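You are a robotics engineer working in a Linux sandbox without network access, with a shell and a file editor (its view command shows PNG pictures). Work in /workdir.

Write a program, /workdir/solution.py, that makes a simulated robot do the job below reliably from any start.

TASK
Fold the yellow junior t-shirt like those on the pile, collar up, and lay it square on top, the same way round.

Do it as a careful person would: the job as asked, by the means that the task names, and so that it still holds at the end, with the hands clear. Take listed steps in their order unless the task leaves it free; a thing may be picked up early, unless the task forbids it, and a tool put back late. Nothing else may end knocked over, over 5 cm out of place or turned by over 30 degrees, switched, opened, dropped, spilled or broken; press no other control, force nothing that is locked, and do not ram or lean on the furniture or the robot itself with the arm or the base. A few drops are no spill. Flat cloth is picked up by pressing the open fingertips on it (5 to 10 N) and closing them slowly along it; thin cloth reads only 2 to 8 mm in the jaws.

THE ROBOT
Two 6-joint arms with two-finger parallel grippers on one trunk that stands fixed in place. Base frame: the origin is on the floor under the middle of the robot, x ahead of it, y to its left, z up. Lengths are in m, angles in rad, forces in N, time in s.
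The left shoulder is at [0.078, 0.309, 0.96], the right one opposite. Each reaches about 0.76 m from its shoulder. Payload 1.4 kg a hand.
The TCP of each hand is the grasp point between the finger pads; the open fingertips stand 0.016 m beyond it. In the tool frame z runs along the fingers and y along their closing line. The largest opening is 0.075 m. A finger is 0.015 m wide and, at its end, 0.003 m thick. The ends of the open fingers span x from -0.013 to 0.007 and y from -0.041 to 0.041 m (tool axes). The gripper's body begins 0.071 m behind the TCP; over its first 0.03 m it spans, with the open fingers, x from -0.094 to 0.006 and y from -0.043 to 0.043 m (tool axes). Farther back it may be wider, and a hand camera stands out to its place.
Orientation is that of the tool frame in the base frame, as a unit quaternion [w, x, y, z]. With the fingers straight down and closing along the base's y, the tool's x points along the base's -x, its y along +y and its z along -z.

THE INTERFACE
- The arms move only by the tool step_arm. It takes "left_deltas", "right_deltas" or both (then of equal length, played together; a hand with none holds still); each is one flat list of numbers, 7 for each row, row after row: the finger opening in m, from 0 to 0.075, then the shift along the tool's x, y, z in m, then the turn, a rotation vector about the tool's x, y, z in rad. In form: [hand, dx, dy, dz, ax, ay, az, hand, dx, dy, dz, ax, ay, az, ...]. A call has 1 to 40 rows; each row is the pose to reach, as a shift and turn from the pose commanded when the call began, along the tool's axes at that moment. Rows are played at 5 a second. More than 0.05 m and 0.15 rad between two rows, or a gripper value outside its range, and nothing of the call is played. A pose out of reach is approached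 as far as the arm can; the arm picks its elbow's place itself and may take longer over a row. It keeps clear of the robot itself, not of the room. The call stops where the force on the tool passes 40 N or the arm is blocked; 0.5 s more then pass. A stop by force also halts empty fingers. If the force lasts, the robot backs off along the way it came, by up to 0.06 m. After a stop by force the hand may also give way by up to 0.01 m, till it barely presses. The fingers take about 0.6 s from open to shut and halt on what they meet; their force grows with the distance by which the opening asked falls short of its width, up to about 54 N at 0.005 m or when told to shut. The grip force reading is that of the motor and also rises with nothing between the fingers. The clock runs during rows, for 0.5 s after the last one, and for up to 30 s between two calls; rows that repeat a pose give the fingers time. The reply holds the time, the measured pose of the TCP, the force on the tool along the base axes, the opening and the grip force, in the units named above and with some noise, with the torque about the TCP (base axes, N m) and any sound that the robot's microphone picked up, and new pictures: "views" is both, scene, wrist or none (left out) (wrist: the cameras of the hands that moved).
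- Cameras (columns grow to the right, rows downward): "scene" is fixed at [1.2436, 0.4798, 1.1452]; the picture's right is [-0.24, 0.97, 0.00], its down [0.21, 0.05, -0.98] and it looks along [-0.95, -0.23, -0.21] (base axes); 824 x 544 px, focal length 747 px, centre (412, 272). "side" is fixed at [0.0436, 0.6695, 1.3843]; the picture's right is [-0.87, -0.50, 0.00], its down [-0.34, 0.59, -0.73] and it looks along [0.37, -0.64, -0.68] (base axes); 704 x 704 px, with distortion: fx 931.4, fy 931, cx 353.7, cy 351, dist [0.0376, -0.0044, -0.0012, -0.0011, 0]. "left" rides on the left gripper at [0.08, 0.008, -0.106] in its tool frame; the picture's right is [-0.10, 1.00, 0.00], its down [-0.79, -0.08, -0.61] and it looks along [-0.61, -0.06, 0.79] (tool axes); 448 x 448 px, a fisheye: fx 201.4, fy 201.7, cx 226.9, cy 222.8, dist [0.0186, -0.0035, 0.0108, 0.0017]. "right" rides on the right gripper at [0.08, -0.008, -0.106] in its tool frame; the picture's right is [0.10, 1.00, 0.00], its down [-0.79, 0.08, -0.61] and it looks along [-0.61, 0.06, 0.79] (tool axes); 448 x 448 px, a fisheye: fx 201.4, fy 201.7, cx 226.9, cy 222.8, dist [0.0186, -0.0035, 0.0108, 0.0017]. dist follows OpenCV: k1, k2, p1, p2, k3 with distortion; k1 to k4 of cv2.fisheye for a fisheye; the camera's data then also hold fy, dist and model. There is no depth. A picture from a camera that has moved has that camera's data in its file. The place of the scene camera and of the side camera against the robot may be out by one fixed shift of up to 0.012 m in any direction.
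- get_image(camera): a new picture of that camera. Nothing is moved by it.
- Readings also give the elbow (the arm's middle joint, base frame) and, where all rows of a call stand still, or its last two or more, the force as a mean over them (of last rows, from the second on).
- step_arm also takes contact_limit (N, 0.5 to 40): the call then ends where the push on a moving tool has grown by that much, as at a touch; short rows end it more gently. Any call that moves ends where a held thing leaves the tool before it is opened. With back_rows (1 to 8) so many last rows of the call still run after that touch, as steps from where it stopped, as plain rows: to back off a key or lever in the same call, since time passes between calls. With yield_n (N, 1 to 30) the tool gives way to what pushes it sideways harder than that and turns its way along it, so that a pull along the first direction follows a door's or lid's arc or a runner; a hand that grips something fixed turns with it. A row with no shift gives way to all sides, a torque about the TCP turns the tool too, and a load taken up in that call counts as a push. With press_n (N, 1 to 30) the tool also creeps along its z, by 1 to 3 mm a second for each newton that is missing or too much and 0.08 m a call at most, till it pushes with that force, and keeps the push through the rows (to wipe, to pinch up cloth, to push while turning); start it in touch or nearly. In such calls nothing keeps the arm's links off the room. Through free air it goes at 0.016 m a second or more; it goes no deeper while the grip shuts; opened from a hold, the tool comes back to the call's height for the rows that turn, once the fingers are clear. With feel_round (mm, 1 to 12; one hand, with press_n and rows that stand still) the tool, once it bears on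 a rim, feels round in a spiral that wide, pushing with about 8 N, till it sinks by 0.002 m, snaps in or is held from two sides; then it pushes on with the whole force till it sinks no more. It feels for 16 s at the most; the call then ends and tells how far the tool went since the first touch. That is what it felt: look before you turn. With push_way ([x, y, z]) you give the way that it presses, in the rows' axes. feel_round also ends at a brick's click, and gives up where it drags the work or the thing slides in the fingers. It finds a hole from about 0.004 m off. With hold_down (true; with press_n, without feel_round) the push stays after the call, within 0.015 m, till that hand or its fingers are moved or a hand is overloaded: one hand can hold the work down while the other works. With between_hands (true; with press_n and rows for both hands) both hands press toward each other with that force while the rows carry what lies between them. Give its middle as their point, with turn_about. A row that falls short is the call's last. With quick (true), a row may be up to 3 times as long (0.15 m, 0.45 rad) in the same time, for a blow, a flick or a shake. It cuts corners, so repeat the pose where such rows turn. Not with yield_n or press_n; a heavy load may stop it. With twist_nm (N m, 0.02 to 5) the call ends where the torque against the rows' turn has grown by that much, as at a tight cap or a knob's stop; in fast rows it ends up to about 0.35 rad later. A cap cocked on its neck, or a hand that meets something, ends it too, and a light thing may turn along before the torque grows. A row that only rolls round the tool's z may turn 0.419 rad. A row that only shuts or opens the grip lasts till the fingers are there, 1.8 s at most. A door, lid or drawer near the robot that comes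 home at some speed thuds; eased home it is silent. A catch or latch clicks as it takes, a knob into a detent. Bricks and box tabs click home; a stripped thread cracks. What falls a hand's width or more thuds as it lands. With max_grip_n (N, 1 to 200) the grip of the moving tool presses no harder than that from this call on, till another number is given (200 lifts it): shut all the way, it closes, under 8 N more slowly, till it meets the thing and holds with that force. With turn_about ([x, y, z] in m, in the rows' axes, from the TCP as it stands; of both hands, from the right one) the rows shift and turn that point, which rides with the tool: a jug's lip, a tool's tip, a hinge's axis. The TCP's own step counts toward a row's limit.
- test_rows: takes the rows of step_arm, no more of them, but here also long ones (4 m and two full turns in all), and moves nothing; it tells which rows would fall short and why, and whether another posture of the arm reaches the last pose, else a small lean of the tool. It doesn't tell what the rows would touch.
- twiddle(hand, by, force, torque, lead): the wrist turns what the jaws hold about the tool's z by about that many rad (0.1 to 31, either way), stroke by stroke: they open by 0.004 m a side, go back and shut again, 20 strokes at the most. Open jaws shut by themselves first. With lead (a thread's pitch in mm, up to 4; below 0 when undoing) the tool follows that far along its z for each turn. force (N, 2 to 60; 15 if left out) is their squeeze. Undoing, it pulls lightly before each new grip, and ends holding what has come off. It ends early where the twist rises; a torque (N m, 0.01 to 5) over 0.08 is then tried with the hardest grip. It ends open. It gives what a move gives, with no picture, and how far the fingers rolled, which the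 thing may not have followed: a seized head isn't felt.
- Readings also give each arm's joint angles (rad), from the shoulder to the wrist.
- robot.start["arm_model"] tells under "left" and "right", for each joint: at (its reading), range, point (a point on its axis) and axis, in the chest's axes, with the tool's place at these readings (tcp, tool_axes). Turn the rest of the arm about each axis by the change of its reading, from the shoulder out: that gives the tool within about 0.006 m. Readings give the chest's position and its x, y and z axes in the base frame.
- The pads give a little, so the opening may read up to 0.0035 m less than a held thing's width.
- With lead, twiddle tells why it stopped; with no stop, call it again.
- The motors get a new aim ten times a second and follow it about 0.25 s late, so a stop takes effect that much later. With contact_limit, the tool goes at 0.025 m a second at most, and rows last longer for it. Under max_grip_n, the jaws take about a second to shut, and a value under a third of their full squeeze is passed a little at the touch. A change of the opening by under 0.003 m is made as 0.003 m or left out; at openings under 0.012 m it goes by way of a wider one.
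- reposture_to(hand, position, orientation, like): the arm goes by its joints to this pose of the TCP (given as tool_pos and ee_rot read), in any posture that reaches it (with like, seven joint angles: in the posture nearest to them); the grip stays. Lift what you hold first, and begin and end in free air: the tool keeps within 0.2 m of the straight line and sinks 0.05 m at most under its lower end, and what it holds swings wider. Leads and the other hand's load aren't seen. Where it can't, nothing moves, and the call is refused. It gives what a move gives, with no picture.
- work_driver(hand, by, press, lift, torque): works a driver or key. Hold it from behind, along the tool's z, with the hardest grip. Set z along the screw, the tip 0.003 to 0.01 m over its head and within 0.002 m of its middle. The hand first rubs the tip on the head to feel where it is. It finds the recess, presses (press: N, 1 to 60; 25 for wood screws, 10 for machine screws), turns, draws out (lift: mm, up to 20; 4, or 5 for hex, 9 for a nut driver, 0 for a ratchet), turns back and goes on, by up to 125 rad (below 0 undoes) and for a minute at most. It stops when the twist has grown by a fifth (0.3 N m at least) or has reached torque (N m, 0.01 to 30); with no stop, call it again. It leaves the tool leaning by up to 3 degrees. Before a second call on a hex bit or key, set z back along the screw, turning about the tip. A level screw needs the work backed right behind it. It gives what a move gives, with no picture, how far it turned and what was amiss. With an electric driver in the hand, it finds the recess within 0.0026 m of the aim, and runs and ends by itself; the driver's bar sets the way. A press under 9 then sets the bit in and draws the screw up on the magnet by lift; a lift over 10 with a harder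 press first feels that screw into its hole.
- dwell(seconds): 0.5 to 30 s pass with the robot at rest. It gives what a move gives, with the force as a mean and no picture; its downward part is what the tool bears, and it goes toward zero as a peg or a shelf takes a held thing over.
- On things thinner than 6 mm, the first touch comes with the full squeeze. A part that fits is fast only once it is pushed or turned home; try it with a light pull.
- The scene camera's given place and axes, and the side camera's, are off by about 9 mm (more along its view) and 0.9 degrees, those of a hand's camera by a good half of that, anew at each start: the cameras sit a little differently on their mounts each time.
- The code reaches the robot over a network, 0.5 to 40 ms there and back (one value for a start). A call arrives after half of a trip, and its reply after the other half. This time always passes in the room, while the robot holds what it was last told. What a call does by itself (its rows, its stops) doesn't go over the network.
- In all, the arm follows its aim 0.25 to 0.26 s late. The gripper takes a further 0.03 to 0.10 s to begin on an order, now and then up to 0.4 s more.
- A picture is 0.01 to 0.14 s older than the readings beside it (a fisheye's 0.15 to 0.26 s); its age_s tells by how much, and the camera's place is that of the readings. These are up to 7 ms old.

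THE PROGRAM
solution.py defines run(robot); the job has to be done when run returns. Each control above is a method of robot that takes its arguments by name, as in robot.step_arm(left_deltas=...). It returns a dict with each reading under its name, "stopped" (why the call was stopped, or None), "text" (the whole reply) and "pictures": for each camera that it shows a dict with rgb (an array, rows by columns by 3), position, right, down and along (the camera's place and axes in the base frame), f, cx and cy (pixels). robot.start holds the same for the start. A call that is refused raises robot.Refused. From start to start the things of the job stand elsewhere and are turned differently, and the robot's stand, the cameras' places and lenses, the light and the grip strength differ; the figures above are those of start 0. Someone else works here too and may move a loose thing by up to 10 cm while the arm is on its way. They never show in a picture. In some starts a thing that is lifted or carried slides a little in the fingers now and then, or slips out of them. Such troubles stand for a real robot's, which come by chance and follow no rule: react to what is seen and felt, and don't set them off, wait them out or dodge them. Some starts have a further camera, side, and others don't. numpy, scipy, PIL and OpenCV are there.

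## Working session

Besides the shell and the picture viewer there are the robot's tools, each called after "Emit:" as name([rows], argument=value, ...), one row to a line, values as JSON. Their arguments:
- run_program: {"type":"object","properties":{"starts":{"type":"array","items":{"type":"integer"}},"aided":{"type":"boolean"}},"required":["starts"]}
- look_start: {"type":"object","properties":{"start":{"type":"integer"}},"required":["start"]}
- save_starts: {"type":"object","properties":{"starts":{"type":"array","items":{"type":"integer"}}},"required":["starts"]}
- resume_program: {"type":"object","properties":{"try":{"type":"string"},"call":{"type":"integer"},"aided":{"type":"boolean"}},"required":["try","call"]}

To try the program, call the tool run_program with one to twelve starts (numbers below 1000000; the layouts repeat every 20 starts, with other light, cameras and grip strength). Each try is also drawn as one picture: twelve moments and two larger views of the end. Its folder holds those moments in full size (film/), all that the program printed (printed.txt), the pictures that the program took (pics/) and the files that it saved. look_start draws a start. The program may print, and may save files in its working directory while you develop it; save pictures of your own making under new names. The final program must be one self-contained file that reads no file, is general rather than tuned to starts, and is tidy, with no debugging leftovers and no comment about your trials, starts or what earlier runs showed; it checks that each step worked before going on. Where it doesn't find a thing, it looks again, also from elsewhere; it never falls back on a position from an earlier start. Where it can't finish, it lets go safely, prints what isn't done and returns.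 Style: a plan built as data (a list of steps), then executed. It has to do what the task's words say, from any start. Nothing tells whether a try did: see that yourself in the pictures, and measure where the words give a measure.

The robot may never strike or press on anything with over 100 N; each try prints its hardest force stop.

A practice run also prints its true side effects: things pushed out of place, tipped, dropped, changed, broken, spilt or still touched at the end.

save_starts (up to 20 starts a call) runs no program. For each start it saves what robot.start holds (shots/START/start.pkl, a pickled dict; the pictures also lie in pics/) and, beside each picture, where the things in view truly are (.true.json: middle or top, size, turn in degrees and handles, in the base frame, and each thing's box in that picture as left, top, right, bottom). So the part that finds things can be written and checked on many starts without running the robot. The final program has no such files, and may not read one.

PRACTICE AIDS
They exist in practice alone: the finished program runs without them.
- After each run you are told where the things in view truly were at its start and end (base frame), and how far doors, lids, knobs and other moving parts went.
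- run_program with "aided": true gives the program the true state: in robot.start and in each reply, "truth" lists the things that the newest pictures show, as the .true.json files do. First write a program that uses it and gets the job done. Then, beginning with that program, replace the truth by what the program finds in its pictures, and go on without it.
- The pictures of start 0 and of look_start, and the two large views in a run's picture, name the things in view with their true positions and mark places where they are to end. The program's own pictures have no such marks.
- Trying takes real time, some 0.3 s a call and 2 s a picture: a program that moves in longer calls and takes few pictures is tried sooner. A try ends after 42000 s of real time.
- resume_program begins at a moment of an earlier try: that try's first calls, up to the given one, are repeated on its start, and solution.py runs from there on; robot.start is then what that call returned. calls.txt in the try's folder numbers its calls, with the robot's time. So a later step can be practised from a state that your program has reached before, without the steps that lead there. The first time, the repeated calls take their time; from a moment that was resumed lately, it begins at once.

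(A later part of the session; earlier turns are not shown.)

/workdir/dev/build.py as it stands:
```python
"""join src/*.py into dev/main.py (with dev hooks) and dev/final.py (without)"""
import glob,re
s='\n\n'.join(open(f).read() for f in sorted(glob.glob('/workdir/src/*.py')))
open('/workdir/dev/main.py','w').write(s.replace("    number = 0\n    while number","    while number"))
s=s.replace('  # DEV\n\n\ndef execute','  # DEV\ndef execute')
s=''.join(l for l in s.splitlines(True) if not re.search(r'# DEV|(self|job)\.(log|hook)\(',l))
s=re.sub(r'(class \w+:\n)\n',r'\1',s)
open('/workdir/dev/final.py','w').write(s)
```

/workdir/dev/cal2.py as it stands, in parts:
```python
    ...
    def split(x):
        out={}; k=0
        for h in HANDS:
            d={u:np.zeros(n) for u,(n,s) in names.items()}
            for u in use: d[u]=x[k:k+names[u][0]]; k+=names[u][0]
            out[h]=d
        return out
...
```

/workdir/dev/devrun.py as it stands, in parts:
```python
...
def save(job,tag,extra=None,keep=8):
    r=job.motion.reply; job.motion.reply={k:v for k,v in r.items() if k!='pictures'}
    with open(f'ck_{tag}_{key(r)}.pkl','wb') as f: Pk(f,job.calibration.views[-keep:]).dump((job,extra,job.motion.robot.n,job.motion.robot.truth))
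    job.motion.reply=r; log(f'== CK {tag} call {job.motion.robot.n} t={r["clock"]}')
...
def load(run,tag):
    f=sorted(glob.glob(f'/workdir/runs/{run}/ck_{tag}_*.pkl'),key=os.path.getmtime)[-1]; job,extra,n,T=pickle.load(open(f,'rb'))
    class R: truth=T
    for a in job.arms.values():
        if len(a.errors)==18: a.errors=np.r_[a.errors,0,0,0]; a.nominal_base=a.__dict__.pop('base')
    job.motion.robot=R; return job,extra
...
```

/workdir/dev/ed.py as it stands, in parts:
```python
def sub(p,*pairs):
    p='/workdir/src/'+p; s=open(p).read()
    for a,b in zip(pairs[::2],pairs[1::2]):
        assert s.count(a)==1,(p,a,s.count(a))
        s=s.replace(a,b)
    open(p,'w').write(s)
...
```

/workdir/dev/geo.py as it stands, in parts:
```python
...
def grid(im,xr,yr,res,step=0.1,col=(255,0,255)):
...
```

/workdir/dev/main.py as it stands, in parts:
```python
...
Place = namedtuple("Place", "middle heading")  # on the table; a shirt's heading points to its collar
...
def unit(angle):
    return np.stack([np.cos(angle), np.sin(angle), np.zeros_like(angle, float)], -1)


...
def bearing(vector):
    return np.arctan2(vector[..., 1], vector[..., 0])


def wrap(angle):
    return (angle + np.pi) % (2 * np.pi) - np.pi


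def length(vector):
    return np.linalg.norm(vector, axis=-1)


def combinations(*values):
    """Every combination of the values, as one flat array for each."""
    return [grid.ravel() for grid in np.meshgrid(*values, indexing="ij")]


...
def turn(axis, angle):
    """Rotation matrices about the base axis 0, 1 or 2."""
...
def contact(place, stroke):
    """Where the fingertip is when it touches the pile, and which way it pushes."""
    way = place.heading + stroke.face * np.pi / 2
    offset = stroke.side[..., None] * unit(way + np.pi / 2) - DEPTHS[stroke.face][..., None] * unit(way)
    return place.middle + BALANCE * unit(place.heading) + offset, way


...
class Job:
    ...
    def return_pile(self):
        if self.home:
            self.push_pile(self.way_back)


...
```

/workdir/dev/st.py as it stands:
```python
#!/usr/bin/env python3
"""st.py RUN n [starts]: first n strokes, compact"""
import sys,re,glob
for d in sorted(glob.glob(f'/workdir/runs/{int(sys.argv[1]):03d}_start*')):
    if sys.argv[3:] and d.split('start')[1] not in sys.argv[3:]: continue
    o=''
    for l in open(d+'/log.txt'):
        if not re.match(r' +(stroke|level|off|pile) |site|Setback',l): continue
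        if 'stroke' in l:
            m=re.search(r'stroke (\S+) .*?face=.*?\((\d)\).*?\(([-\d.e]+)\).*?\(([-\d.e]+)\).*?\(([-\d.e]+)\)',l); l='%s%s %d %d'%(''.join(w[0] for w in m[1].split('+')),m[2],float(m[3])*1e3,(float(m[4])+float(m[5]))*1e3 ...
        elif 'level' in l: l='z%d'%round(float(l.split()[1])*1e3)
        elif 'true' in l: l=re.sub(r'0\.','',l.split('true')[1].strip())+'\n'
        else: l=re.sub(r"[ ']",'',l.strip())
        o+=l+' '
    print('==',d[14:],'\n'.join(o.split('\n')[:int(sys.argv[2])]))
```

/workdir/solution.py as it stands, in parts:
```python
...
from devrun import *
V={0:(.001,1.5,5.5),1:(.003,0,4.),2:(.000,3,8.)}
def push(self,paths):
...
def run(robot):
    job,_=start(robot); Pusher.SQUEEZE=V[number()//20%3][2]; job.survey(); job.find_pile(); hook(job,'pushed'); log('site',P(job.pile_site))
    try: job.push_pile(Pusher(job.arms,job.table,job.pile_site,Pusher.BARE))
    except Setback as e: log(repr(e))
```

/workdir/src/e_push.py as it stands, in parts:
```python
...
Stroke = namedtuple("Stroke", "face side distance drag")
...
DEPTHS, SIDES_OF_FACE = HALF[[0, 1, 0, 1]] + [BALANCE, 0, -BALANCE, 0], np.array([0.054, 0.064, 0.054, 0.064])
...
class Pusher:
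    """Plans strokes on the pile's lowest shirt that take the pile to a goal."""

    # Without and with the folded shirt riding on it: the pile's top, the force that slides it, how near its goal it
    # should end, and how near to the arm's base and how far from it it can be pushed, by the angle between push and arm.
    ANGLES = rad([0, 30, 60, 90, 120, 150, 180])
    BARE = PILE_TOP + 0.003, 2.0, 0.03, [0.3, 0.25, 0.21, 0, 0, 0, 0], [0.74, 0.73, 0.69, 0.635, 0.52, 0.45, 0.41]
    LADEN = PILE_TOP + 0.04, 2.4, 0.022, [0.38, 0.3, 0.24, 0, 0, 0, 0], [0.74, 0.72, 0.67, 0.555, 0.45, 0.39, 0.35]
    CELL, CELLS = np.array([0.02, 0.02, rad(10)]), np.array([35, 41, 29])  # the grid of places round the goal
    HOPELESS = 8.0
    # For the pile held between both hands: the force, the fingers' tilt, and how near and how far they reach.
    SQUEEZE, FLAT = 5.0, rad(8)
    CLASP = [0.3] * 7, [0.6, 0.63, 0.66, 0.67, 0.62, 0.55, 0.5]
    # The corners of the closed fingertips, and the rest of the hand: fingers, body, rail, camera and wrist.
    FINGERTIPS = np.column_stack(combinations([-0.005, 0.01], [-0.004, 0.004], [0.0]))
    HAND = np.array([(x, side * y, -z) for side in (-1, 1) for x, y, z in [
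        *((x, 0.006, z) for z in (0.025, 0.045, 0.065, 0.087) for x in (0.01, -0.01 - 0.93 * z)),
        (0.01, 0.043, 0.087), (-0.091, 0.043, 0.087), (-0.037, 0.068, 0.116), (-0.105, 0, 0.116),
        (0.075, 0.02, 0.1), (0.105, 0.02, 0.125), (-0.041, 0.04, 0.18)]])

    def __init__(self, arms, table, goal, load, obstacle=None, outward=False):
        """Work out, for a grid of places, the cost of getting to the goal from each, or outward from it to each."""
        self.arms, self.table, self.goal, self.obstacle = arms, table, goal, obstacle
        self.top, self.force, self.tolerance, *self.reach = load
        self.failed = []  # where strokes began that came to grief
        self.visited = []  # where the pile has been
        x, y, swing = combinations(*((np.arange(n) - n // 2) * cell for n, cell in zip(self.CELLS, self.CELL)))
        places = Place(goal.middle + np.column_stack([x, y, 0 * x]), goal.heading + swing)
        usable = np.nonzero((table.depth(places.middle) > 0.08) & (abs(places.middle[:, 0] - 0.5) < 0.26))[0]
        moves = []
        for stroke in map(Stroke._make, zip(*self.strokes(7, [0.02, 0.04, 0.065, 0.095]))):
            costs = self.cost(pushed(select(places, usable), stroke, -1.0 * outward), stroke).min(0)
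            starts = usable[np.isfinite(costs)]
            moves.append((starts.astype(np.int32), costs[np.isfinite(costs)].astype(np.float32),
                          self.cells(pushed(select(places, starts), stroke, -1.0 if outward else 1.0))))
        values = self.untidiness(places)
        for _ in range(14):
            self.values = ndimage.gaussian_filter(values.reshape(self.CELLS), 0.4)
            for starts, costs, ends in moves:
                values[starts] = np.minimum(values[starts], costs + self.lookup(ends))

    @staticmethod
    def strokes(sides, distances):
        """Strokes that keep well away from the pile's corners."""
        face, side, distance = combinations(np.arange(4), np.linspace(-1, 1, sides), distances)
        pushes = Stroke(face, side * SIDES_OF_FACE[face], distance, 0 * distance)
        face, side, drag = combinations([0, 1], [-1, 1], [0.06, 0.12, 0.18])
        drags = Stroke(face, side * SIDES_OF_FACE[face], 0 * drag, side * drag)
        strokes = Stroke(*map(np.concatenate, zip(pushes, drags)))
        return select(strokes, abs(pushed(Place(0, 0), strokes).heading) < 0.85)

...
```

```bash
cd /workdir/dev; cat > /tmp/e1.py <<'EOF'
from ed import *
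sub('e_push.py',"CLASP = [0.3] * 7, [0.6, 0.63, 0.66, 0.67, 0.62, 0.55, 0.5]","CLASP = [0.25] * 7, [0.56, 0.62, 0.67, 0.71, 0.685, 0.58, 0.49]",
"""    # Without and with the folded shirt riding on it: the pile's top, the force that slides it, how near its goal it
    # should end, and how near to the arm's base and how far from it it can be pushed, by the angle between push and arm.
""","""    # Without and with the folded shirt riding on it: the pile's top, the force that slides it, how near its goal it
    # should end, how far it may be dragged, and how near to the arm's base and how far from it it can be pushed,
    # by the angle between push and arm.
""",
"2.0, 0.03, [0.3,","2.0, 0.03, [0.06, 0.12, 0.18], [0.3,",
"2.4, 0.022, [0.38,","2.4, 0.022, [], [0.38,",
"self.top, self.force, self.tolerance, *self.reach = load","self.top, self.force, self.tolerance, self.drags, *self.reach = load",
"""    @staticmethod
    def strokes(sides, distances):""","""    def strokes(self, sides, distances):""",
"combinations([0, 1], [-1, 1], [0.06, 0.12, 0.18])","combinations([0, 1], [-1, 1], self.drags)",
"drags = Stroke(face, side * SIDES_OF_FACE[face], 0 * drag, side * drag)","drags = Stroke(face, side * (SIDES_OF_FACE[face] + 0.008), 0 * drag, side * drag)")
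EOF
PYTHONPATH=. python3 /tmp/e1.py; python3 build.py; time python3 t_plan.py 4 6 14 18 0
```

```text
4 pile (0.69 -0.09 50) S1 (0.34 0.20 -14) S2 (0.28 0.32 -14) A (0.44 0.16 45) B (0.61 -0.18 90) cost 2.03 1.38 4+1s
    out r0:0.04 rl0:0.12 l2:0.07 l2:0.10 left 0.006 1 | back r0:0.10 l3:0.08 r0:0.02 left 0.010 1
6 pile (0.69 0.01 31) S1 (0.34 0.32 0) S2 (0.28 0.32 -14) A (0.44 0.16 45) B (0.61 -0.16 90) cost 1.88 0.98 5+1s
    out rl1:0.18 l3:0.10 l2:0.03 left 0.009 0 | back r0:0.10 r0:0.10 r0:0.02 left 0.008 1
14 pile (0.29 -0.42 13) S1 (0.34 0.16 -14) S2 (0.28 0.08 0) A (0.51 0.04 55) B (0.40 -0.28 90) cost 2.02 0.95 6+2s
    out r3:0.04 r1:0.10 r1:0.10 r1:0.10 r1:0.06 r3:0.07 r3:0.07 l2:0.07 r0:0.03 left 0.018 1 | back r2:0.08 r2:0.10 left 0.003 1
18 pile (0.64 -0.13 71) S1 (0.34 0.24 0) S2 (0.28 0.24 0) A (0.44 0.16 45) B (0.61 -0.18 90) cost 0.49 0.44 5+1s
    out l2:0.04 left 0.023 1 | back r0:0.04 left 0.000 0
0 pile (0.54 0.17 55) S1 (0.34 0.32 0) S2 (0.31 -0.20 29) A (0.54 0.01 45) B (0.43 0.34 90) cost 1.14 1.11 5+1s
    out l2:0.08 r0:0.10 r0:0.06 r0:0.10 left 0.016 2 | back l2:0.06 r0:0.03 l3:0.10 l3:0.06 left 0.008 1
real	0m53.468s
user	0m52.980s
sys	0m0.668s
```

```bash
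cd /workdir; python3 - <<'EOF'
s=open('solution.py').read()
s=s.replace("V={0:(.001,1.5,5.5),1:(.003,0,4.),2:(.000,3,8.)}","V={0:(.003,0,5.5),1:(.003,0,4.),2:(.002,1,7.5)}")
s=s.replace("    except Setback as e: log(repr(e))","    except Setback as e: log(repr(e)); return\n    log('site back'); job.home=1\n    try: job.return_pile()\n    except Setback as e: log(repr(e))")
open('solution.py','w').write(s)
EOF
tail -8 solution.py
```

```text
Motion.push=push
def run(robot):
    job,_=start(robot); Pusher.SQUEEZE=V[number()//20%3][2]; job.survey(); job.find_pile(); hook(job,'pushed'); log('site',P(job.pile_site))
    try: job.push_pile(Pusher(job.arms,job.table,job.pile_site,Pusher.BARE))
    except Setback as e: log(repr(e)); return
    log('site back'); job.home=1
    try: job.return_pile()
    except Setback as e: log(repr(e))
```

Emit:
run_program(starts=[4,24,44,6,26,46], aided=true)

```text
start 4: the program ran to its end; ended at 254 s after 100 calls; force stops 0; side effects: none; picture: runs/085_start4/film.png
truly, at the start (base frame, m): yellow junior t-shirt middle [0.45, 0.074, 0.77], its own corners (two of the hem, then the upper outer ends) [[0.423, 0.049, 0.742], [0.469, 0.059, 0.742], [0.532, 0.033, 0.741], [0.387, 0.146, 0.741]], the middle of its top edge [0.49, 0.125, 0.741], 20% lying open
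truly, at the end (base frame, m): yellow junior t-shirt middle [0.439, 0.054, 0.766], its own corners (two of the hem, then the upper outer ends) [[0.412, 0.038, 0.742], [0.462, 0.046, 0.741], [0.513, 0.018, 0.746], [0.39, 0.145, 0.741]], the middle of its top edge [0.502, 0.099, 0.742], 22% lying open; folded yellow t-shirt middle [0.724, -0.085, 0.792], turned -34.0 degrees; folded yellow t-shirt middle [0.715, -0.078, 0.771], turned -30.0 degrees; folded yellow t-shirt middle [0.677, -0.061, 0.75], turned -26.0 degrees

start 24: the program ran to its end; ended at 233 s after 90 calls; force stops 0; side effects: none; picture: runs/085_start24/film.png
truly, at the start (base frame, m): yellow junior t-shirt middle [0.45, 0.074, 0.77], its own corners (two of the hem, then the upper outer ends) [[0.423, 0.049, 0.742], [0.469, 0.059, 0.742], [0.532, 0.033, 0.741], [0.387, 0.146, 0.741]], the middle of its top edge [0.49, 0.125, 0.741], 20% lying open
truly, at the end (base frame, m): yellow junior t-shirt middle [0.44, 0.057, 0.765], its own corners (two of the hem, then the upper outer ends) [[0.413, 0.041, 0.742], [0.463, 0.052, 0.741], [0.526, 0.005, 0.741], [0.388, 0.145, 0.741]], the middle of its top edge [0.494, 0.112, 0.742], 23% lying open; folded yellow t-shirt middle [0.701, -0.078, 0.792], turned -36.0 degrees; folded yellow t-shirt middle [0.692, -0.071, 0.771], turned -30.0 degrees; folded yellow t-shirt middle [0.684, -0.075, 0.75], turned -31.0 degrees

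start 44: the program ran to its end; ended at 103 s after 41 calls; force stops 0; side effects: junior pile is still touched; picture: runs/085_start44/film.png
truly, at the start (base frame, m): yellow junior t-shirt middle [0.45, 0.074, 0.77], its own corners (two of the hem, then the upper outer ends) [[0.423, 0.049, 0.742], [0.469, 0.059, 0.742], [0.532, 0.033, 0.741], [0.387, 0.146, 0.741]], the middle of its top edge [0.49, 0.125, 0.741], 20% lying open
truly, at the end (base frame, m): yellow junior t-shirt middle [0.449, 0.073, 0.769], its own corners (two of the hem, then the upper outer ends) [[0.423, 0.049, 0.742], [0.469, 0.059, 0.742], [0.532, 0.034, 0.741], [0.387, 0.146, 0.741]], the middle of its top edge [0.49, 0.125, 0.741], 21% lying open; folded yellow t-shirt middle [0.739, -0.067, 0.75], turned -25.0 degrees; folded yellow t-shirt middle [0.742, -0.046, 0.771], turned -14.0 degrees; folded yellow t-shirt middle [0.75, -0.041, 0.792], turned -17.0 degrees

start 6: the program ran to its end; ended at 245 s after 93 calls; force stops 0; side effects: junior pile was pushed out of place; picture: runs/085_start6/film.png
truly, at the start (base frame, m): yellow junior t-shirt middle [0.441, 0.092, 0.77], its own corners (two of the hem, then the upper outer ends) [[0.41, 0.074, 0.742], [0.457, 0.073, 0.742], [0.513, 0.035, 0.741], [0.395, 0.176, 0.741]], the middle of its top edge [0.491, 0.134, 0.741], 21% lying open
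truly, at the end (base frame, m): yellow junior t-shirt middle [0.435, 0.099, 0.768], its own corners (two of the hem, then the upper outer ends) [[0.408, 0.075, 0.742], [0.455, 0.078, 0.741], [0.497, 0.057, 0.741], [0.395, 0.176, 0.741]], the middle of its top edge [0.49, 0.136, 0.742], 20% lying open; folded yellow t-shirt middle [0.72, 0.024, 0.792], turned -49.0 degrees; folded yellow t-shirt middle [0.713, 0.027, 0.76], turned -69.0 degrees; folded yellow t-shirt middle [0.631, 0.024, 0.75], turned -55.0 degrees

start 26: the program ran to its end; ended at 194 s after 68 calls; force stops 0; side effects: none; picture: runs/085_start26/film.png
truly, at the start (base frame, m): yellow junior t-shirt middle [0.441, 0.092, 0.77], its own corners (two of the hem, then the upper outer ends) [[0.41, 0.074, 0.742], [0.457, 0.073, 0.742], [0.513, 0.035, 0.741], [0.395, 0.176, 0.741]], the middle of its top edge [0.491, 0.134, 0.741], 21% lying open
truly, at the end (base frame, m): yellow junior t-shirt middle [0.418, 0.06, 0.767], its own corners (two of the hem, then the upper outer ends) [[0.392, 0.061, 0.742], [0.437, 0.041, 0.741], [0.45, -0.03, 0.741], [0.405, 0.171, 0.741]], the middle of its top edge [0.493, 0.076, 0.741], 23% lying open; folded yellow t-shirt middle [0.724, 0.027, 0.792], turned -57.0 degrees; folded yellow t-shirt middle [0.714, 0.017, 0.771], turned -65.0 degrees; folded yellow t-shirt middle [0.697, 0.007, 0.75], turned -56.0 degrees

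start 46: the program ran to its end; ended at 210 s after 82 calls; force stops 0; side effects: none; picture: runs/085_start46/film.png
truly, at the start (base frame, m): yellow junior t-shirt middle [0.441, 0.092, 0.77], its own corners (two of the hem, then the upper outer ends) [[0.41, 0.074, 0.742], [0.457, 0.073, 0.742], [0.513, 0.035, 0.741], [0.395, 0.176, 0.741]], the middle of its top edge [0.491, 0.134, 0.741], 21% lying open
truly, at the end (base frame, m): yellow junior t-shirt middle [0.417, 0.085, 0.766], its own corners (two of the hem, then the upper outer ends) [[0.39, 0.076, 0.742], [0.434, 0.063, 0.741], [0.448, 0.001, 0.741], [0.396, 0.176, 0.741]], the middle of its top edge [0.492, 0.133, 0.742], 21% lying open; folded yellow t-shirt middle [0.717, 0.005, 0.792], turned -53.0 degrees; folded yellow t-shirt middle [0.712, -0.004, 0.771], turned -62.0 degrees; folded yellow t-shirt middle [0.686, 0.01, 0.75], turned -61.0 degrees
```

```bash
cd /workdir/dev; python3 st.py 85 12 | cut -c1-420
```

```text
== 085_start24 (689 -090 50) (686 -086 52) (696 -086 49)
 site(0.610-0.18090) z2 r0 -54 39 (710 -039 71) (713 -044 72) (717 -047 67)
 z16 z-2 off1(r,[-5,-6,4],[0,-5,1])(l,[2,6,-1],[8,3,-1]) off2(r,[-5,2,5],[3,-4,2])(l,[-1,-8,1],[1,4,-2]) off5(r,[-7,4,8],[2,-4,1])(l,[5,-8,5],[10,2,0]) off6(r,[0,0,0],[7,3,-2])(l,[0,0,2],[0,0,1]) rl0 62 120 (626 -011 53) (616 -007 60) (618 -012 56)
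 z2 r0 -54 39 (636 038 76) (629 031 82) (634 024 77)
 z-3 l2 -12 95 (626 -052 82) (618 -056 88) (624 -057 82)
 z-3 l2 -6 95 (614 -145 85) (606 -150 91) (612 -149 85)
 z-2 l2 -12 39 (612 -186 89) (603 -191 94) (609 -191 88)
 siteback z1 r0 -6 62 (603 -104 92) (595 -109 97) (600 -108 91)
 z0 l3 49 62 (673 -130 58) (665 -126 64) (660 -123 62)
 z1 r0 17 39 (701 -078 54) (692 -071 60) (684 -075 59)
 
== 085_start26 (692 012 31) (694 006 33) (701 006 30)
 site(0.610-0.16090) z11 z6 off1(r,[5,-9,1],[11,-1,-2])(l,[-10,4,-2],[-10,8,2]) off2(r,[4,1,2],[12,-1,-2])(l,[-10,1,2],[4,1,0]) off5(r,[7,3,2],[6,-2,1])(l,[-2,6,6],[0,4,2]) off6(r,[-3,-1,-2],[-6,0,1])(l,[1,0,0],[3,-2,-2]) rl1 72 180 (567 -047 40) (562 -063 33) (575 -062 31)
 z4 l3 -64 62 (622 -080 76) (624 -096 68) (625 -083 63)
 z6 l2 -18 84 (615 -171 96) (620 -188 88) (621 -177 82)
 siteback z3 r0 29 51 (628 -098 88) (632 -114 80) (633 -111 76)
 z3 r0 23 28 (641 -046 85) (646 -062 77) (647 -059 72)
 z1 r0 54 95 (706 051 44) (704 036 36) (689 023 40)
 z4 l3 49 28 (724 027 33) (714 017 25) (697 007 34)
 
== 085_start4 (689 -090 50) (686 -086 52) (696 -086 49)
 site(0.610-0.16090) z1 r0 -54 39 (710 -033 70) (712 -040 71) (709 -052 61)
 z16 z-4 off1(r,[-2,-3,14],[7,-2,6])(l,[4,3,7],[12,3,-1]) off2(r,[-1,2,15],[7,-4,3])(l,[6,-9,7],[0,8,0]) off5(r,[2,1,17],[5,-5,4])(l,[12,-10,10],[7,4,0]) off6(r,[3,0,3],[7,4,-1])(l,[3,-1,3],[-2,0,0]) rl0 62 120 (633 002 56) (623 003 61) (619 -013 51)
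 z12 r0 -54 28 (640 046 76) (634 038 80) (630 009 63)
 z-4 l2 -12 95 (628 -045 83) (621 -049 86) (624 -055 68)
 z-3 l2 -6 95 (612 -135 88) (604 -140 91) (609 -142 74)
 z-1 l2 -6 28 (610 -159 89) (602 -164 92) (607 -165 74)
 siteback z3 r0 0 84 (615 -052 104) (606 -060 107) (612 -060 89)
 z-3 l2 35 28 (619 -085 96) (611 -091 99) (615 -086 82)
 z0 l3 64 73 (709 -119 54) (699 -110 57) (664 -087 61)
 z0 r0 11 18 (724 -085 56) (715 -078 60) (677 -061 64)
 
== 085_start44 (689 -090 50) (686 -086 52) (696 -086 49)
 site(0.610-0.16090) z0 r0 -54 39 (710 -034 69) (713 -041 70) (706 -058 58)
 z1 r3 -64 28 (740 -042 82) (742 -050 83) (746 -074 70)
 z15 z-5 off1(r,[-9,-3,0],[-1,-5,1])(l,[-4,-3,1],[3,2,0]) Setback(amoveendedearly(stoppedinrow1(lefthand):thearmwasblocked(handonsomethingoutside);thecommandedposeisnowthemeasuredone)) 
== 085_start46 (692 012 31) (694 006 33) (701 006 30)
 site(0.610-0.16090) z8 z1 off1(r,[4,-6,-2],[9,-6,-1])(l,[-7,2,3],[-1,5,3]) off2(r,[1,7,-2],[13,-7,1])(l,[-13,8,5],[6,5,2]) off5(r,[7,12,3],[10,-5,1])(l,[-1,16,8],[2,6,2]) off6(r,[0,0,0],[-4,0,0])(l,[3,0,1],[2,-3,0]) rl1 72 180 (563 -042 41) (555 -059 33) (563 -060 31)
 z5 l3 -64 62 (616 -072 81) (618 -091 72) (597 -074 54)
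 z0 l2 -12 84 (590 -150 93) (594 -163 84) (577 -154 66)
 z0 r3 21 18 (614 -154 90) (617 -167 81) (599 -155 63)
 siteback z3 r0 11 95 (631 -038 102) (635 -052 94) (621 -049 77)
 z-1 l2 29 28 (635 -062 96) (638 -075 87) (623 -069 72)
 z3 r0 54 95 (681 046 68) (677 041 59) (661 041 49)
 z-5 l3 64 51 (717 005 37) (712 -004 28) (686 010 29)
 
== 085_start6 (692 012 31) (694 006 33) (701 006 30)
 site(0.610-0.16090) z10 z1 off1(r,[2,-4,0],[7,-5,1])(l,[-10,1,-2],[-8,8,0]) off2(r,[9,9,11],[10,-4,1])(l,[-13,1,1],[8,2,-1]) off5(r,[15,31,18],[4,-2,4])(l,[17,-24,31],[-2,4,5]) off6(r,[0,1,0],[-7,-1,1])(l,[1,-2,0],[3,-2,0]) rl1 72 180 (589 -046 50) (588 -047 29) (602 -045 26)
 z-1 l3 -64 39 (637 -060 68) (636 -056 46) (613 -048 27)
 z0 l2 -54 39 (636 -089 74) (631 -083 52) (614 -084 33)
 z0 l2 -30 73 (617 -179 91) (618 -183 70) (587 -173 51)
 siteback z1 l3 56 18 (641 -186 86) (639 -188 66) (613 -181 47)
 z4 r0 17 28 (638 -137 80) (633 -134 60) (613 -133 41)
 z2 r0 -6 73 (630 -049 93) (630 -054 72) (600 -060 49)
 z19 r0 54 95 (665 067 72) (660 072 51) (621 033 40)
 z-3 l3 64 62 (720 024 41) (713 027 21) (631 024 35)
 
```

```bash
cd /workdir; ls runs/085_start24/pics | grep scene; ls runs/085_start6/pics | grep scene; python3 - <<'EOF'
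import glob,json,numpy as np
from PIL import Image
ims=[]
for s,c in ((24,(.62,-.01,.78)),(6,(.59,-.046,.78)),(4,(.63,0,.78)),(46,(.56,-.05,.78))):
    f=sorted(glob.glob(f'runs/085_start{s}/pics/*scene.png'))[-1]; d=json.load(open(f[:-3]+'json')); 
    d=d.get('camera',d) if isinstance(d.get('camera'),dict) else d
    v=np.array(c)-d['position']; x=d['cx']+d['f']*(v@d['right'])/(v@d['along']); y=d['cy']+d['f']*(v@d['down'])/(v@d['along'])
    ims.append(Image.open(f).crop((int(x-170),int(y-120),int(x+170),int(y+80))).resize((680,400),Image.LANCZOS))
S=Image.new('RGB',(1360,800))
for i,m in enumerate(ims): S.paste(m,(i%2*680,i//2*400))
S.save('v/s.png')
EOF
```

```text
000_scene.json
000_scene.png
041_scene.json
041_scene.png
000_scene.json
000_scene.png
029_scene.json
029_scene.png
```

View /workdir/v/s.png

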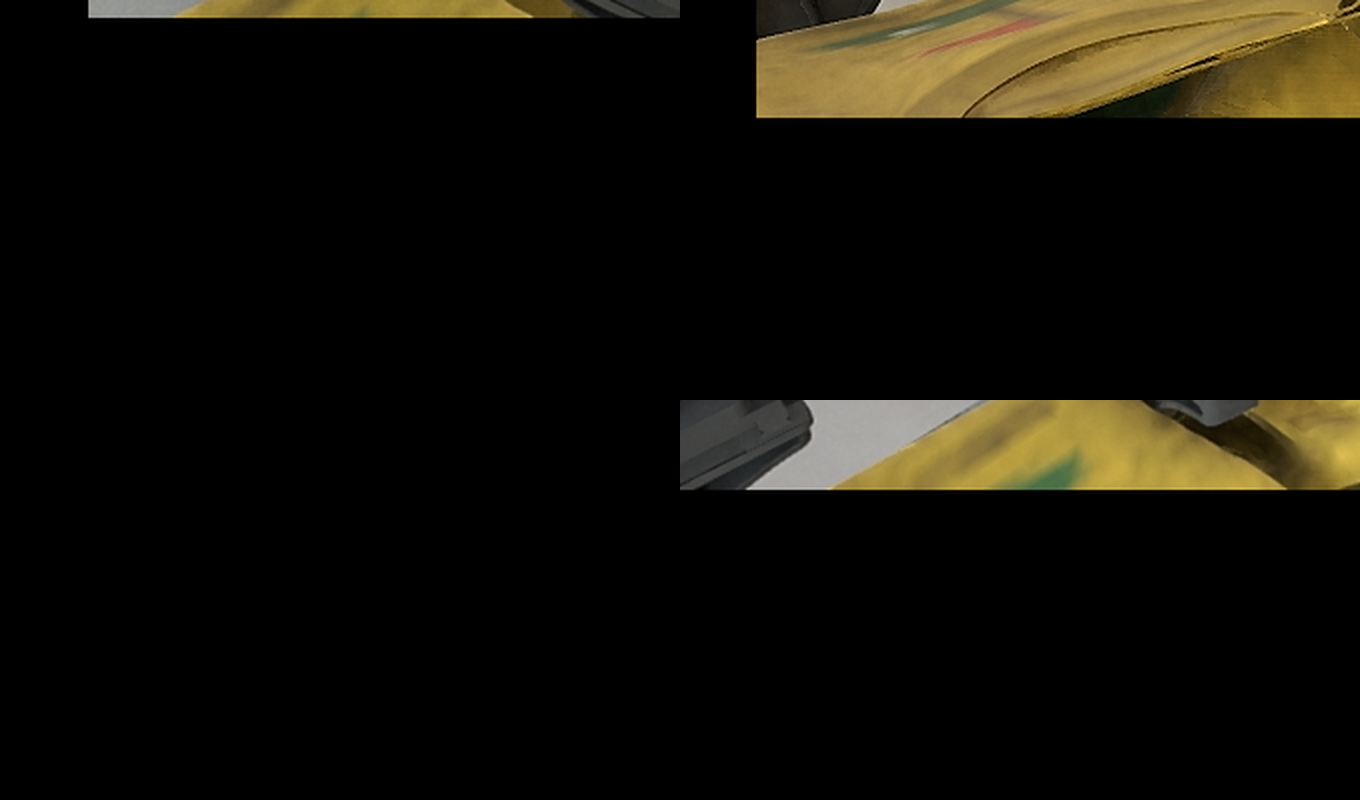

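```bash
cd /workdir; rm -f v/s.png; python3 - <<'EOF'
import glob,json,numpy as np,pickle
from PIL import Image
ims=[]
for run in ('083_start187','083_start190','083_start183','083_start191'):
    f=sorted(glob.glob(f'runs/{run}/pics/*scene.png'))[0]; d=json.load(open(f[:-3]+'json'))
    import re
    l=[x for x in open(f'runs/{run}/log.txt') if 'truth' in x][0]; m=re.findall(r'\(([-\d.]+) ([-\d.]+) ([-\d.]+)\)',l)[-1]; c=(float(m[0]),float(m[1]),.77)
    v=np.array(c)-d['position']; x=d['cx']+d['f']*(v@d['right'])/(v@d['along']); y=d['cy']+d['f']*(v@d['down'])/(v@d['along'])
    ims.append(Image.open(f).crop((int(x-150),int(y-80),int(x+150),int(y+80))).resize((600,320),Image.LANCZOS))
S=Image.new('RGB',(1200,640))
for i,m in enumerate(ims): S.paste(m,(i%2*600,i//2*320))
S.save('v/s.png')
EOF
```

```text
(no output)
```

View /workdir/v/s.png

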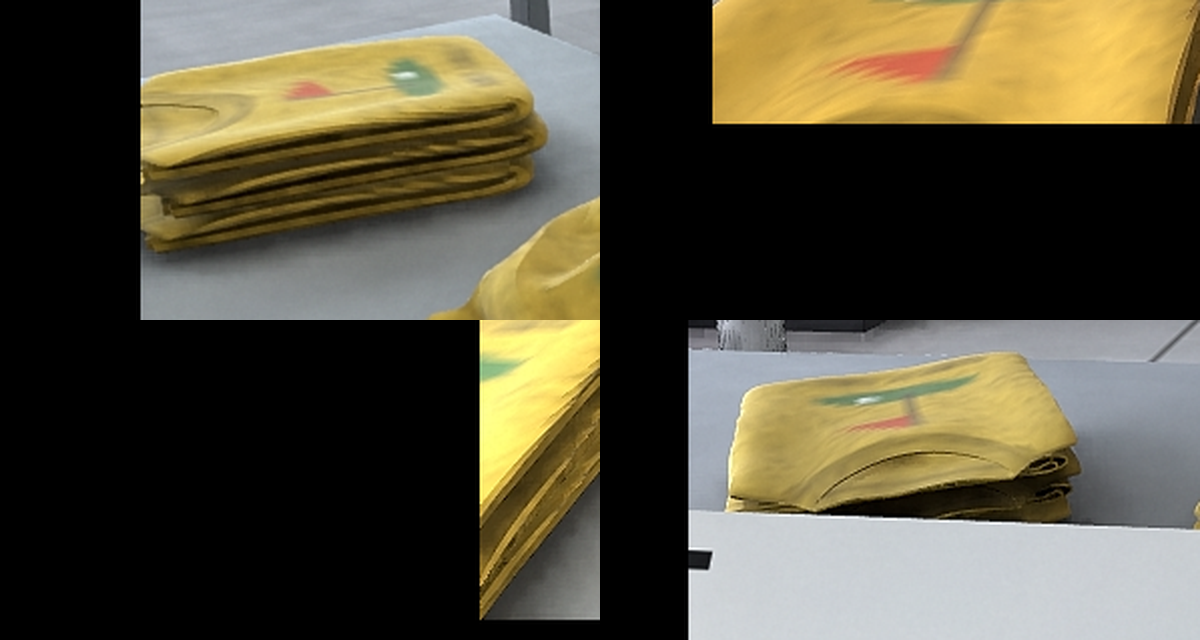

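```bash
cd /workdir/dev; cat > shear.py <<'EOF'
"""shear.py RUNS: slip between the pile's layers per stroke"""
import sys,re,glob
from main import *
def corners(p): return np.array(p[:2])+np.array([[a,b] for a in(-.1145,.1145) for b in(-.0945,.0945)])@turn(2,rad(p[2]))[:2,:2].T
def rel(a,b): return (corners(a)-b[:2])@turn(2,rad(b[2]))[:2,:2]
def rows(runs):
  R=[]
  for r in runs:
    for d in sorted(glob.glob(f'/workdir/runs/{int(r):03d}_start*')):
        last=None; st=None; laden=False; extra={}
        for l in open(d+'/log.txt'):
            if '>> return_pile' in l or 'site back' in l: laden=True
            if l.startswith('    level'): extra['level']=float(l.split()[1])
            if l.startswith('    how'): extra.update(eval(l[8:]))
            m=re.search(r'stroke (\S+) .*?face=.*?\((\d)\).*?\(([-\d.e]+)\).*?\(([-\d.e]+)\)',l)
            if m: st=(m[1],int(m[2]),float(m[3]),float(m[4])); continue
            if re.match(r' +(pile|truth)',l):
                L=[np.array(list(map(float,x))) for x in re.findall(r'\(([-\d.]+) ([-\d.]+) ([-\d.]+)\)',l)]
                if len(L)<4: last=None; continue
                est,L=L[0],L[-3:]
                if st and last is not None and l.startswith('  pile'):
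                    s=[length(rel(L[i],L[i+1])-rel(last[i],last[i+1])).max() for i in (0,1)]
                    R.append(dict(run=d[14:],hand=st[0],face=st[1],side=st[2],dist=st[3],laden=laden,top=s[0],mid=s[1],before=last,after=L,est=lastest,**extra))
                last=L; lastest=est; st=None; extra={}
  return R
if __name__=='__main__':
    R=[r for r in rows(sys.argv[1:]) if '+' not in r['hand']]
    def show(name,f):
        S=[r for r in R if f(r)]
        if S: m=np.array([r['mid'] for r in S]); t=np.array([r['top'] for r in S]); print(f'{name:22s} n={len(S):3d} mid>8mm {np.mean(m>.008):.2f} >15 {np.mean(m>.015):.2f} mean {m.mean()*1e3:.1f} | top>8 {np.mean(t>.008):.2f} mean {t.mean()*1e3:.1f}')
    for la in (0,1): show('laden %d'%la,lambda r:r['laden']==la)
    for f in range(4):
        for a,b in ((-1,-.04),(-.04,.04),(.04,1)): show(f'face {f} side {a}..{b}',lambda r:r['face']==f and a<r['side']<=b)
    def prot(r):
        st=Stroke(np.array(r['face']),np.array(r['side']),0,0); c=[contact(Place(np.r_[p[:2],0],rad(p[2])),st) for p in r['before']]
        return (c[2][0]-c[1][0])@unit(c[2][1])
    for a,b in ((-1,-.005),(-.005,0),(0,.005),(.005,.01),(.01,1)): show(f'middle out {a}..{b}',lambda r:a<prot(r)<=b)
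    def dist(r):
        st=Stroke(np.array(r['face']),np.array(r['side']),0,0); p=r['before'][2]; c,w=contact(Place(np.r_[p[:2],0],rad(p[2])),st); o=c-[.06,.3 if r['hand']=='left' else -.3,0]; return length(o),np.degrees(abs(wrap(w-bearing(o))))
    for a,b in ((0,.35),(.35,.45),(.45,.55),(.55,.62),(.62,1)): show(f'reach {a}..{b}',lambda r:a<dist(r)[0]<=b)
    for a,b in ((0,30),(30,60),(60,90),(90,120),(120,180)): show(f'angle {a}..{b}',lambda r:a<dist(r)[1]<=b)
    for a,b in ((-1,-.002),(-.002,.002),(.002,.006),(.006,1)): show(f'level {a}..{b}',lambda r:a<r.get('level',9)<=b)
EOF
python3 shear.py 71 80 81 83 85
```

```text
laden 0                n=203 mid>8mm 0.29 >15 0.13 mean 9.0 | top>8 0.26 mean 5.8
laden 1                n=147 mid>8mm 0.41 >15 0.21 mean 12.0 | top>8 0.20 mean 5.6
face 0 side -1..-0.04  n= 30 mid>8mm 0.67 >15 0.17 mean 12.7 | top>8 0.23 mean 6.0
face 0 side -0.04..0.04 n= 33 mid>8mm 0.36 >15 0.15 mean 10.8 | top>8 0.09 mean 4.2
face 0 side 0.04..1    n= 14 mid>8mm 0.64 >15 0.43 mean 21.4 | top>8 0.21 mean 5.7
face 1 side -1..-0.04  n= 26 mid>8mm 0.19 >15 0.12 mean 9.1 | top>8 0.15 mean 6.0
face 1 side -0.04..0.04 n= 51 mid>8mm 0.08 >15 0.02 mean 3.7 | top>8 0.39 mean 6.5
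face 1 side 0.04..1    n= 13 mid>8mm 0.23 >15 0.15 mean 6.1 | top>8 0.08 mean 5.3
face 2 side -1..-0.04  n= 20 mid>8mm 0.30 >15 0.10 mean 7.3 | top>8 0.05 mean 3.0
face 2 side -0.04..0.04 n= 41 mid>8mm 0.27 >15 0.20 mean 11.6 | top>8 0.34 mean 6.5
face 2 side 0.04..1    n=  7 mid>8mm 0.43 >15 0.29 mean 11.1 | top>8 0.29 mean 8.2
face 3 side -1..-0.04  n= 21 mid>8mm 0.29 >15 0.14 mean 12.1 | top>8 0.24 mean 5.7
face 3 side -0.04..0.04 n= 45 mid>8mm 0.11 >15 0.02 mean 3.8 | top>8 0.20 mean 4.7
face 3 side 0.04..1    n= 49 mid>8mm 0.71 >15 0.39 mean 18.9 | top>8 0.27 mean 6.6
middle out -1..-0.005  n= 64 mid>8mm 0.28 >15 0.16 mean 9.6 | top>8 0.25 mean 5.3
middle out -0.005..0   n=114 mid>8mm 0.16 >15 0.08 mean 5.7 | top>8 0.19 mean 5.4
middle out 0..0.005    n=109 mid>8mm 0.29 >15 0.07 mean 8.1 | top>8 0.23 mean 5.8
middle out 0.005..0.01 n= 38 mid>8mm 0.68 >15 0.24 mean 11.3 | top>8 0.26 mean 6.2
middle out 0.01..1     n= 25 mid>8mm 1.00 >15 0.84 mean 40.3 | top>8 0.36 mean 6.6
reach 0..0.35          n= 47 mid>8mm 0.40 >15 0.13 mean 10.3 | top>8 0.13 mean 4.8
reach 0.35..0.45       n=109 mid>8mm 0.28 >15 0.12 mean 7.7 | top>8 0.20 mean 5.6
reach 0.45..0.55       n=124 mid>8mm 0.26 >15 0.14 mean 8.8 | top>8 0.28 mean 6.1
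reach 0.55..0.62       n= 41 mid>8mm 0.56 >15 0.32 mean 20.5 | top>8 0.34 mean 6.5
reach 0.62..1          n= 29 mid>8mm 0.48 >15 0.28 mean 11.4 | top>8 0.17 mean 4.7
angle 0..30            n= 22 mid>8mm 0.73 >15 0.41 mean 26.1 | top>8 0.14 mean 5.5
angle 30..60           n= 56 mid>8mm 0.61 >15 0.34 mean 15.9 | top>8 0.23 mean 6.0
angle 60..90           n= 94 mid>8mm 0.40 >15 0.15 mean 10.2 | top>8 0.16 mean 4.7
angle 90..120          n=116 mid>8mm 0.18 >15 0.09 mean 6.8 | top>8 0.29 mean 6.3
angle 120..180         n= 62 mid>8mm 0.16 >15 0.08 mean 6.1 | top>8 0.27 mean 5.9
level -1..-0.002       n= 71 mid>8mm 0.30 >15 0.11 mean 9.2 | top>8 0.21 mean 5.6
level -0.002..0.002    n=128 mid>8mm 0.27 >15 0.12 mean 8.2 | top>8 0.29 mean 5.9
level 0.002..0.006     n=103 mid>8mm 0.34 >15 0.15 mean 9.6 | top>8 0.16 mean 5.3
level 0.006..1         n= 48 mid>8mm 0.60 >15 0.38 mean 18.6 | top>8 0.29 mean 5.9
```

```bash
cd /workdir/dev; cat > t_sh2.py <<'EOF'
from shear import *
R=[r for r in rows(sys.argv[1:]) if '+' not in r['hand']]
def con(r,k,i):
    st=Stroke(np.array(r['face']),np.array(r['side']),0,0); p=r[k][i]; return contact(Place(np.r_[p[:2],0],rad(p[2])),st)
def out(r,k,i):
    a,b=con(r,k,i),con(r,k,2); return (b[0]-a[0])@unit(b[1])*1e3
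def ang(r):
    c,w=con(r,'before',2); o=c-[.06,.3 if r['hand']=='left' else -.3,0]; return np.degrees(abs(wrap(w-bearing(o))))
import matplotlib; matplotlib.use('Agg'); import matplotlib.pyplot as plt
f,ax=plt.subplots(2,4,figsize=(15,8))
for face in range(4):
    S=[r for r in R if r['face']==face and r['dist']>.03]
    for j,i in enumerate((1,0)):
        a=ax[j,face]; a.scatter([out(r,'before',i) for r in S],[out(r,'after',i) for r in S],c=[ang(r) for r in S],s=[14+25*r['laden'] for r in S],cmap='jet',vmin=0,vmax=150); a.plot([-30,30],[-30,30],'k',lw=.5); a.set_xlim(-30,30); a.set_ylim(-45,30); a.grid(); a.set_title(f'face {face} '+('top','middle')[i]+' out before/after')
plt.tight_layout(); plt.savefig('/workdir/v/s.png',dpi=85)
EOF
rm -f ../v/s.png; python3 t_sh2.py 71 80 81 83 85
```

```text
Traceback (most recent call last):
  File "/workdir/dev/t_sh2.py", line 9, in <module>
    import matplotlib; matplotlib.use('Agg'); import matplotlib.pyplot as plt
    ^^^^^^^^^^^^^^^^^
ModuleNotFoundError: No module named 'matplotlib'
```

```bash
cd /workdir/dev; python3 - <<'EOF'
s=open('t_sh2.py').read(); s=s[:s.index('import matplotlib')]
s+='''im=np.full((800,1360,3),255,np.uint8)
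for face in range(4):
    S=[r for r in R if r['face']==face and r['dist']>.03]
    for j,i in enumerate((1,0)):
        X=lambda x,y:(int(face*340+170+np.clip(x,-31,31)*5),int(j*400+160-np.clip(y,-46,30)*5))
        for g in range(-40,31,10):
            cv2.line(im,X(-30,g),X(30,g),(220,)*3 if g else (0,0,0)); cv2.line(im,X(g,-45),X(g,30),(220,)*3 if g else (0,0,0))
        cv2.line(im,X(-30,-30),X(30,30),(150,)*3); cv2.putText(im,f'face {face} '+('top','mid')[i],X(-29,26),0,.55,(0,0,0))
        for r in S: a=ang(r); cv2.circle(im,X(out(r,'before',i),out(r,'after',i)),4,(0,0,255) if a<60 else (0,160,0) if a<100 else (255,0,0),-1 if r['laden'] else 1)
cv2.imwrite('/workdir/v/s.png',im)
'''
open('t_sh2.py','w').write(s)
EOF
python3 t_sh2.py 71 80 81 83 85
```

```text
(no output)
```

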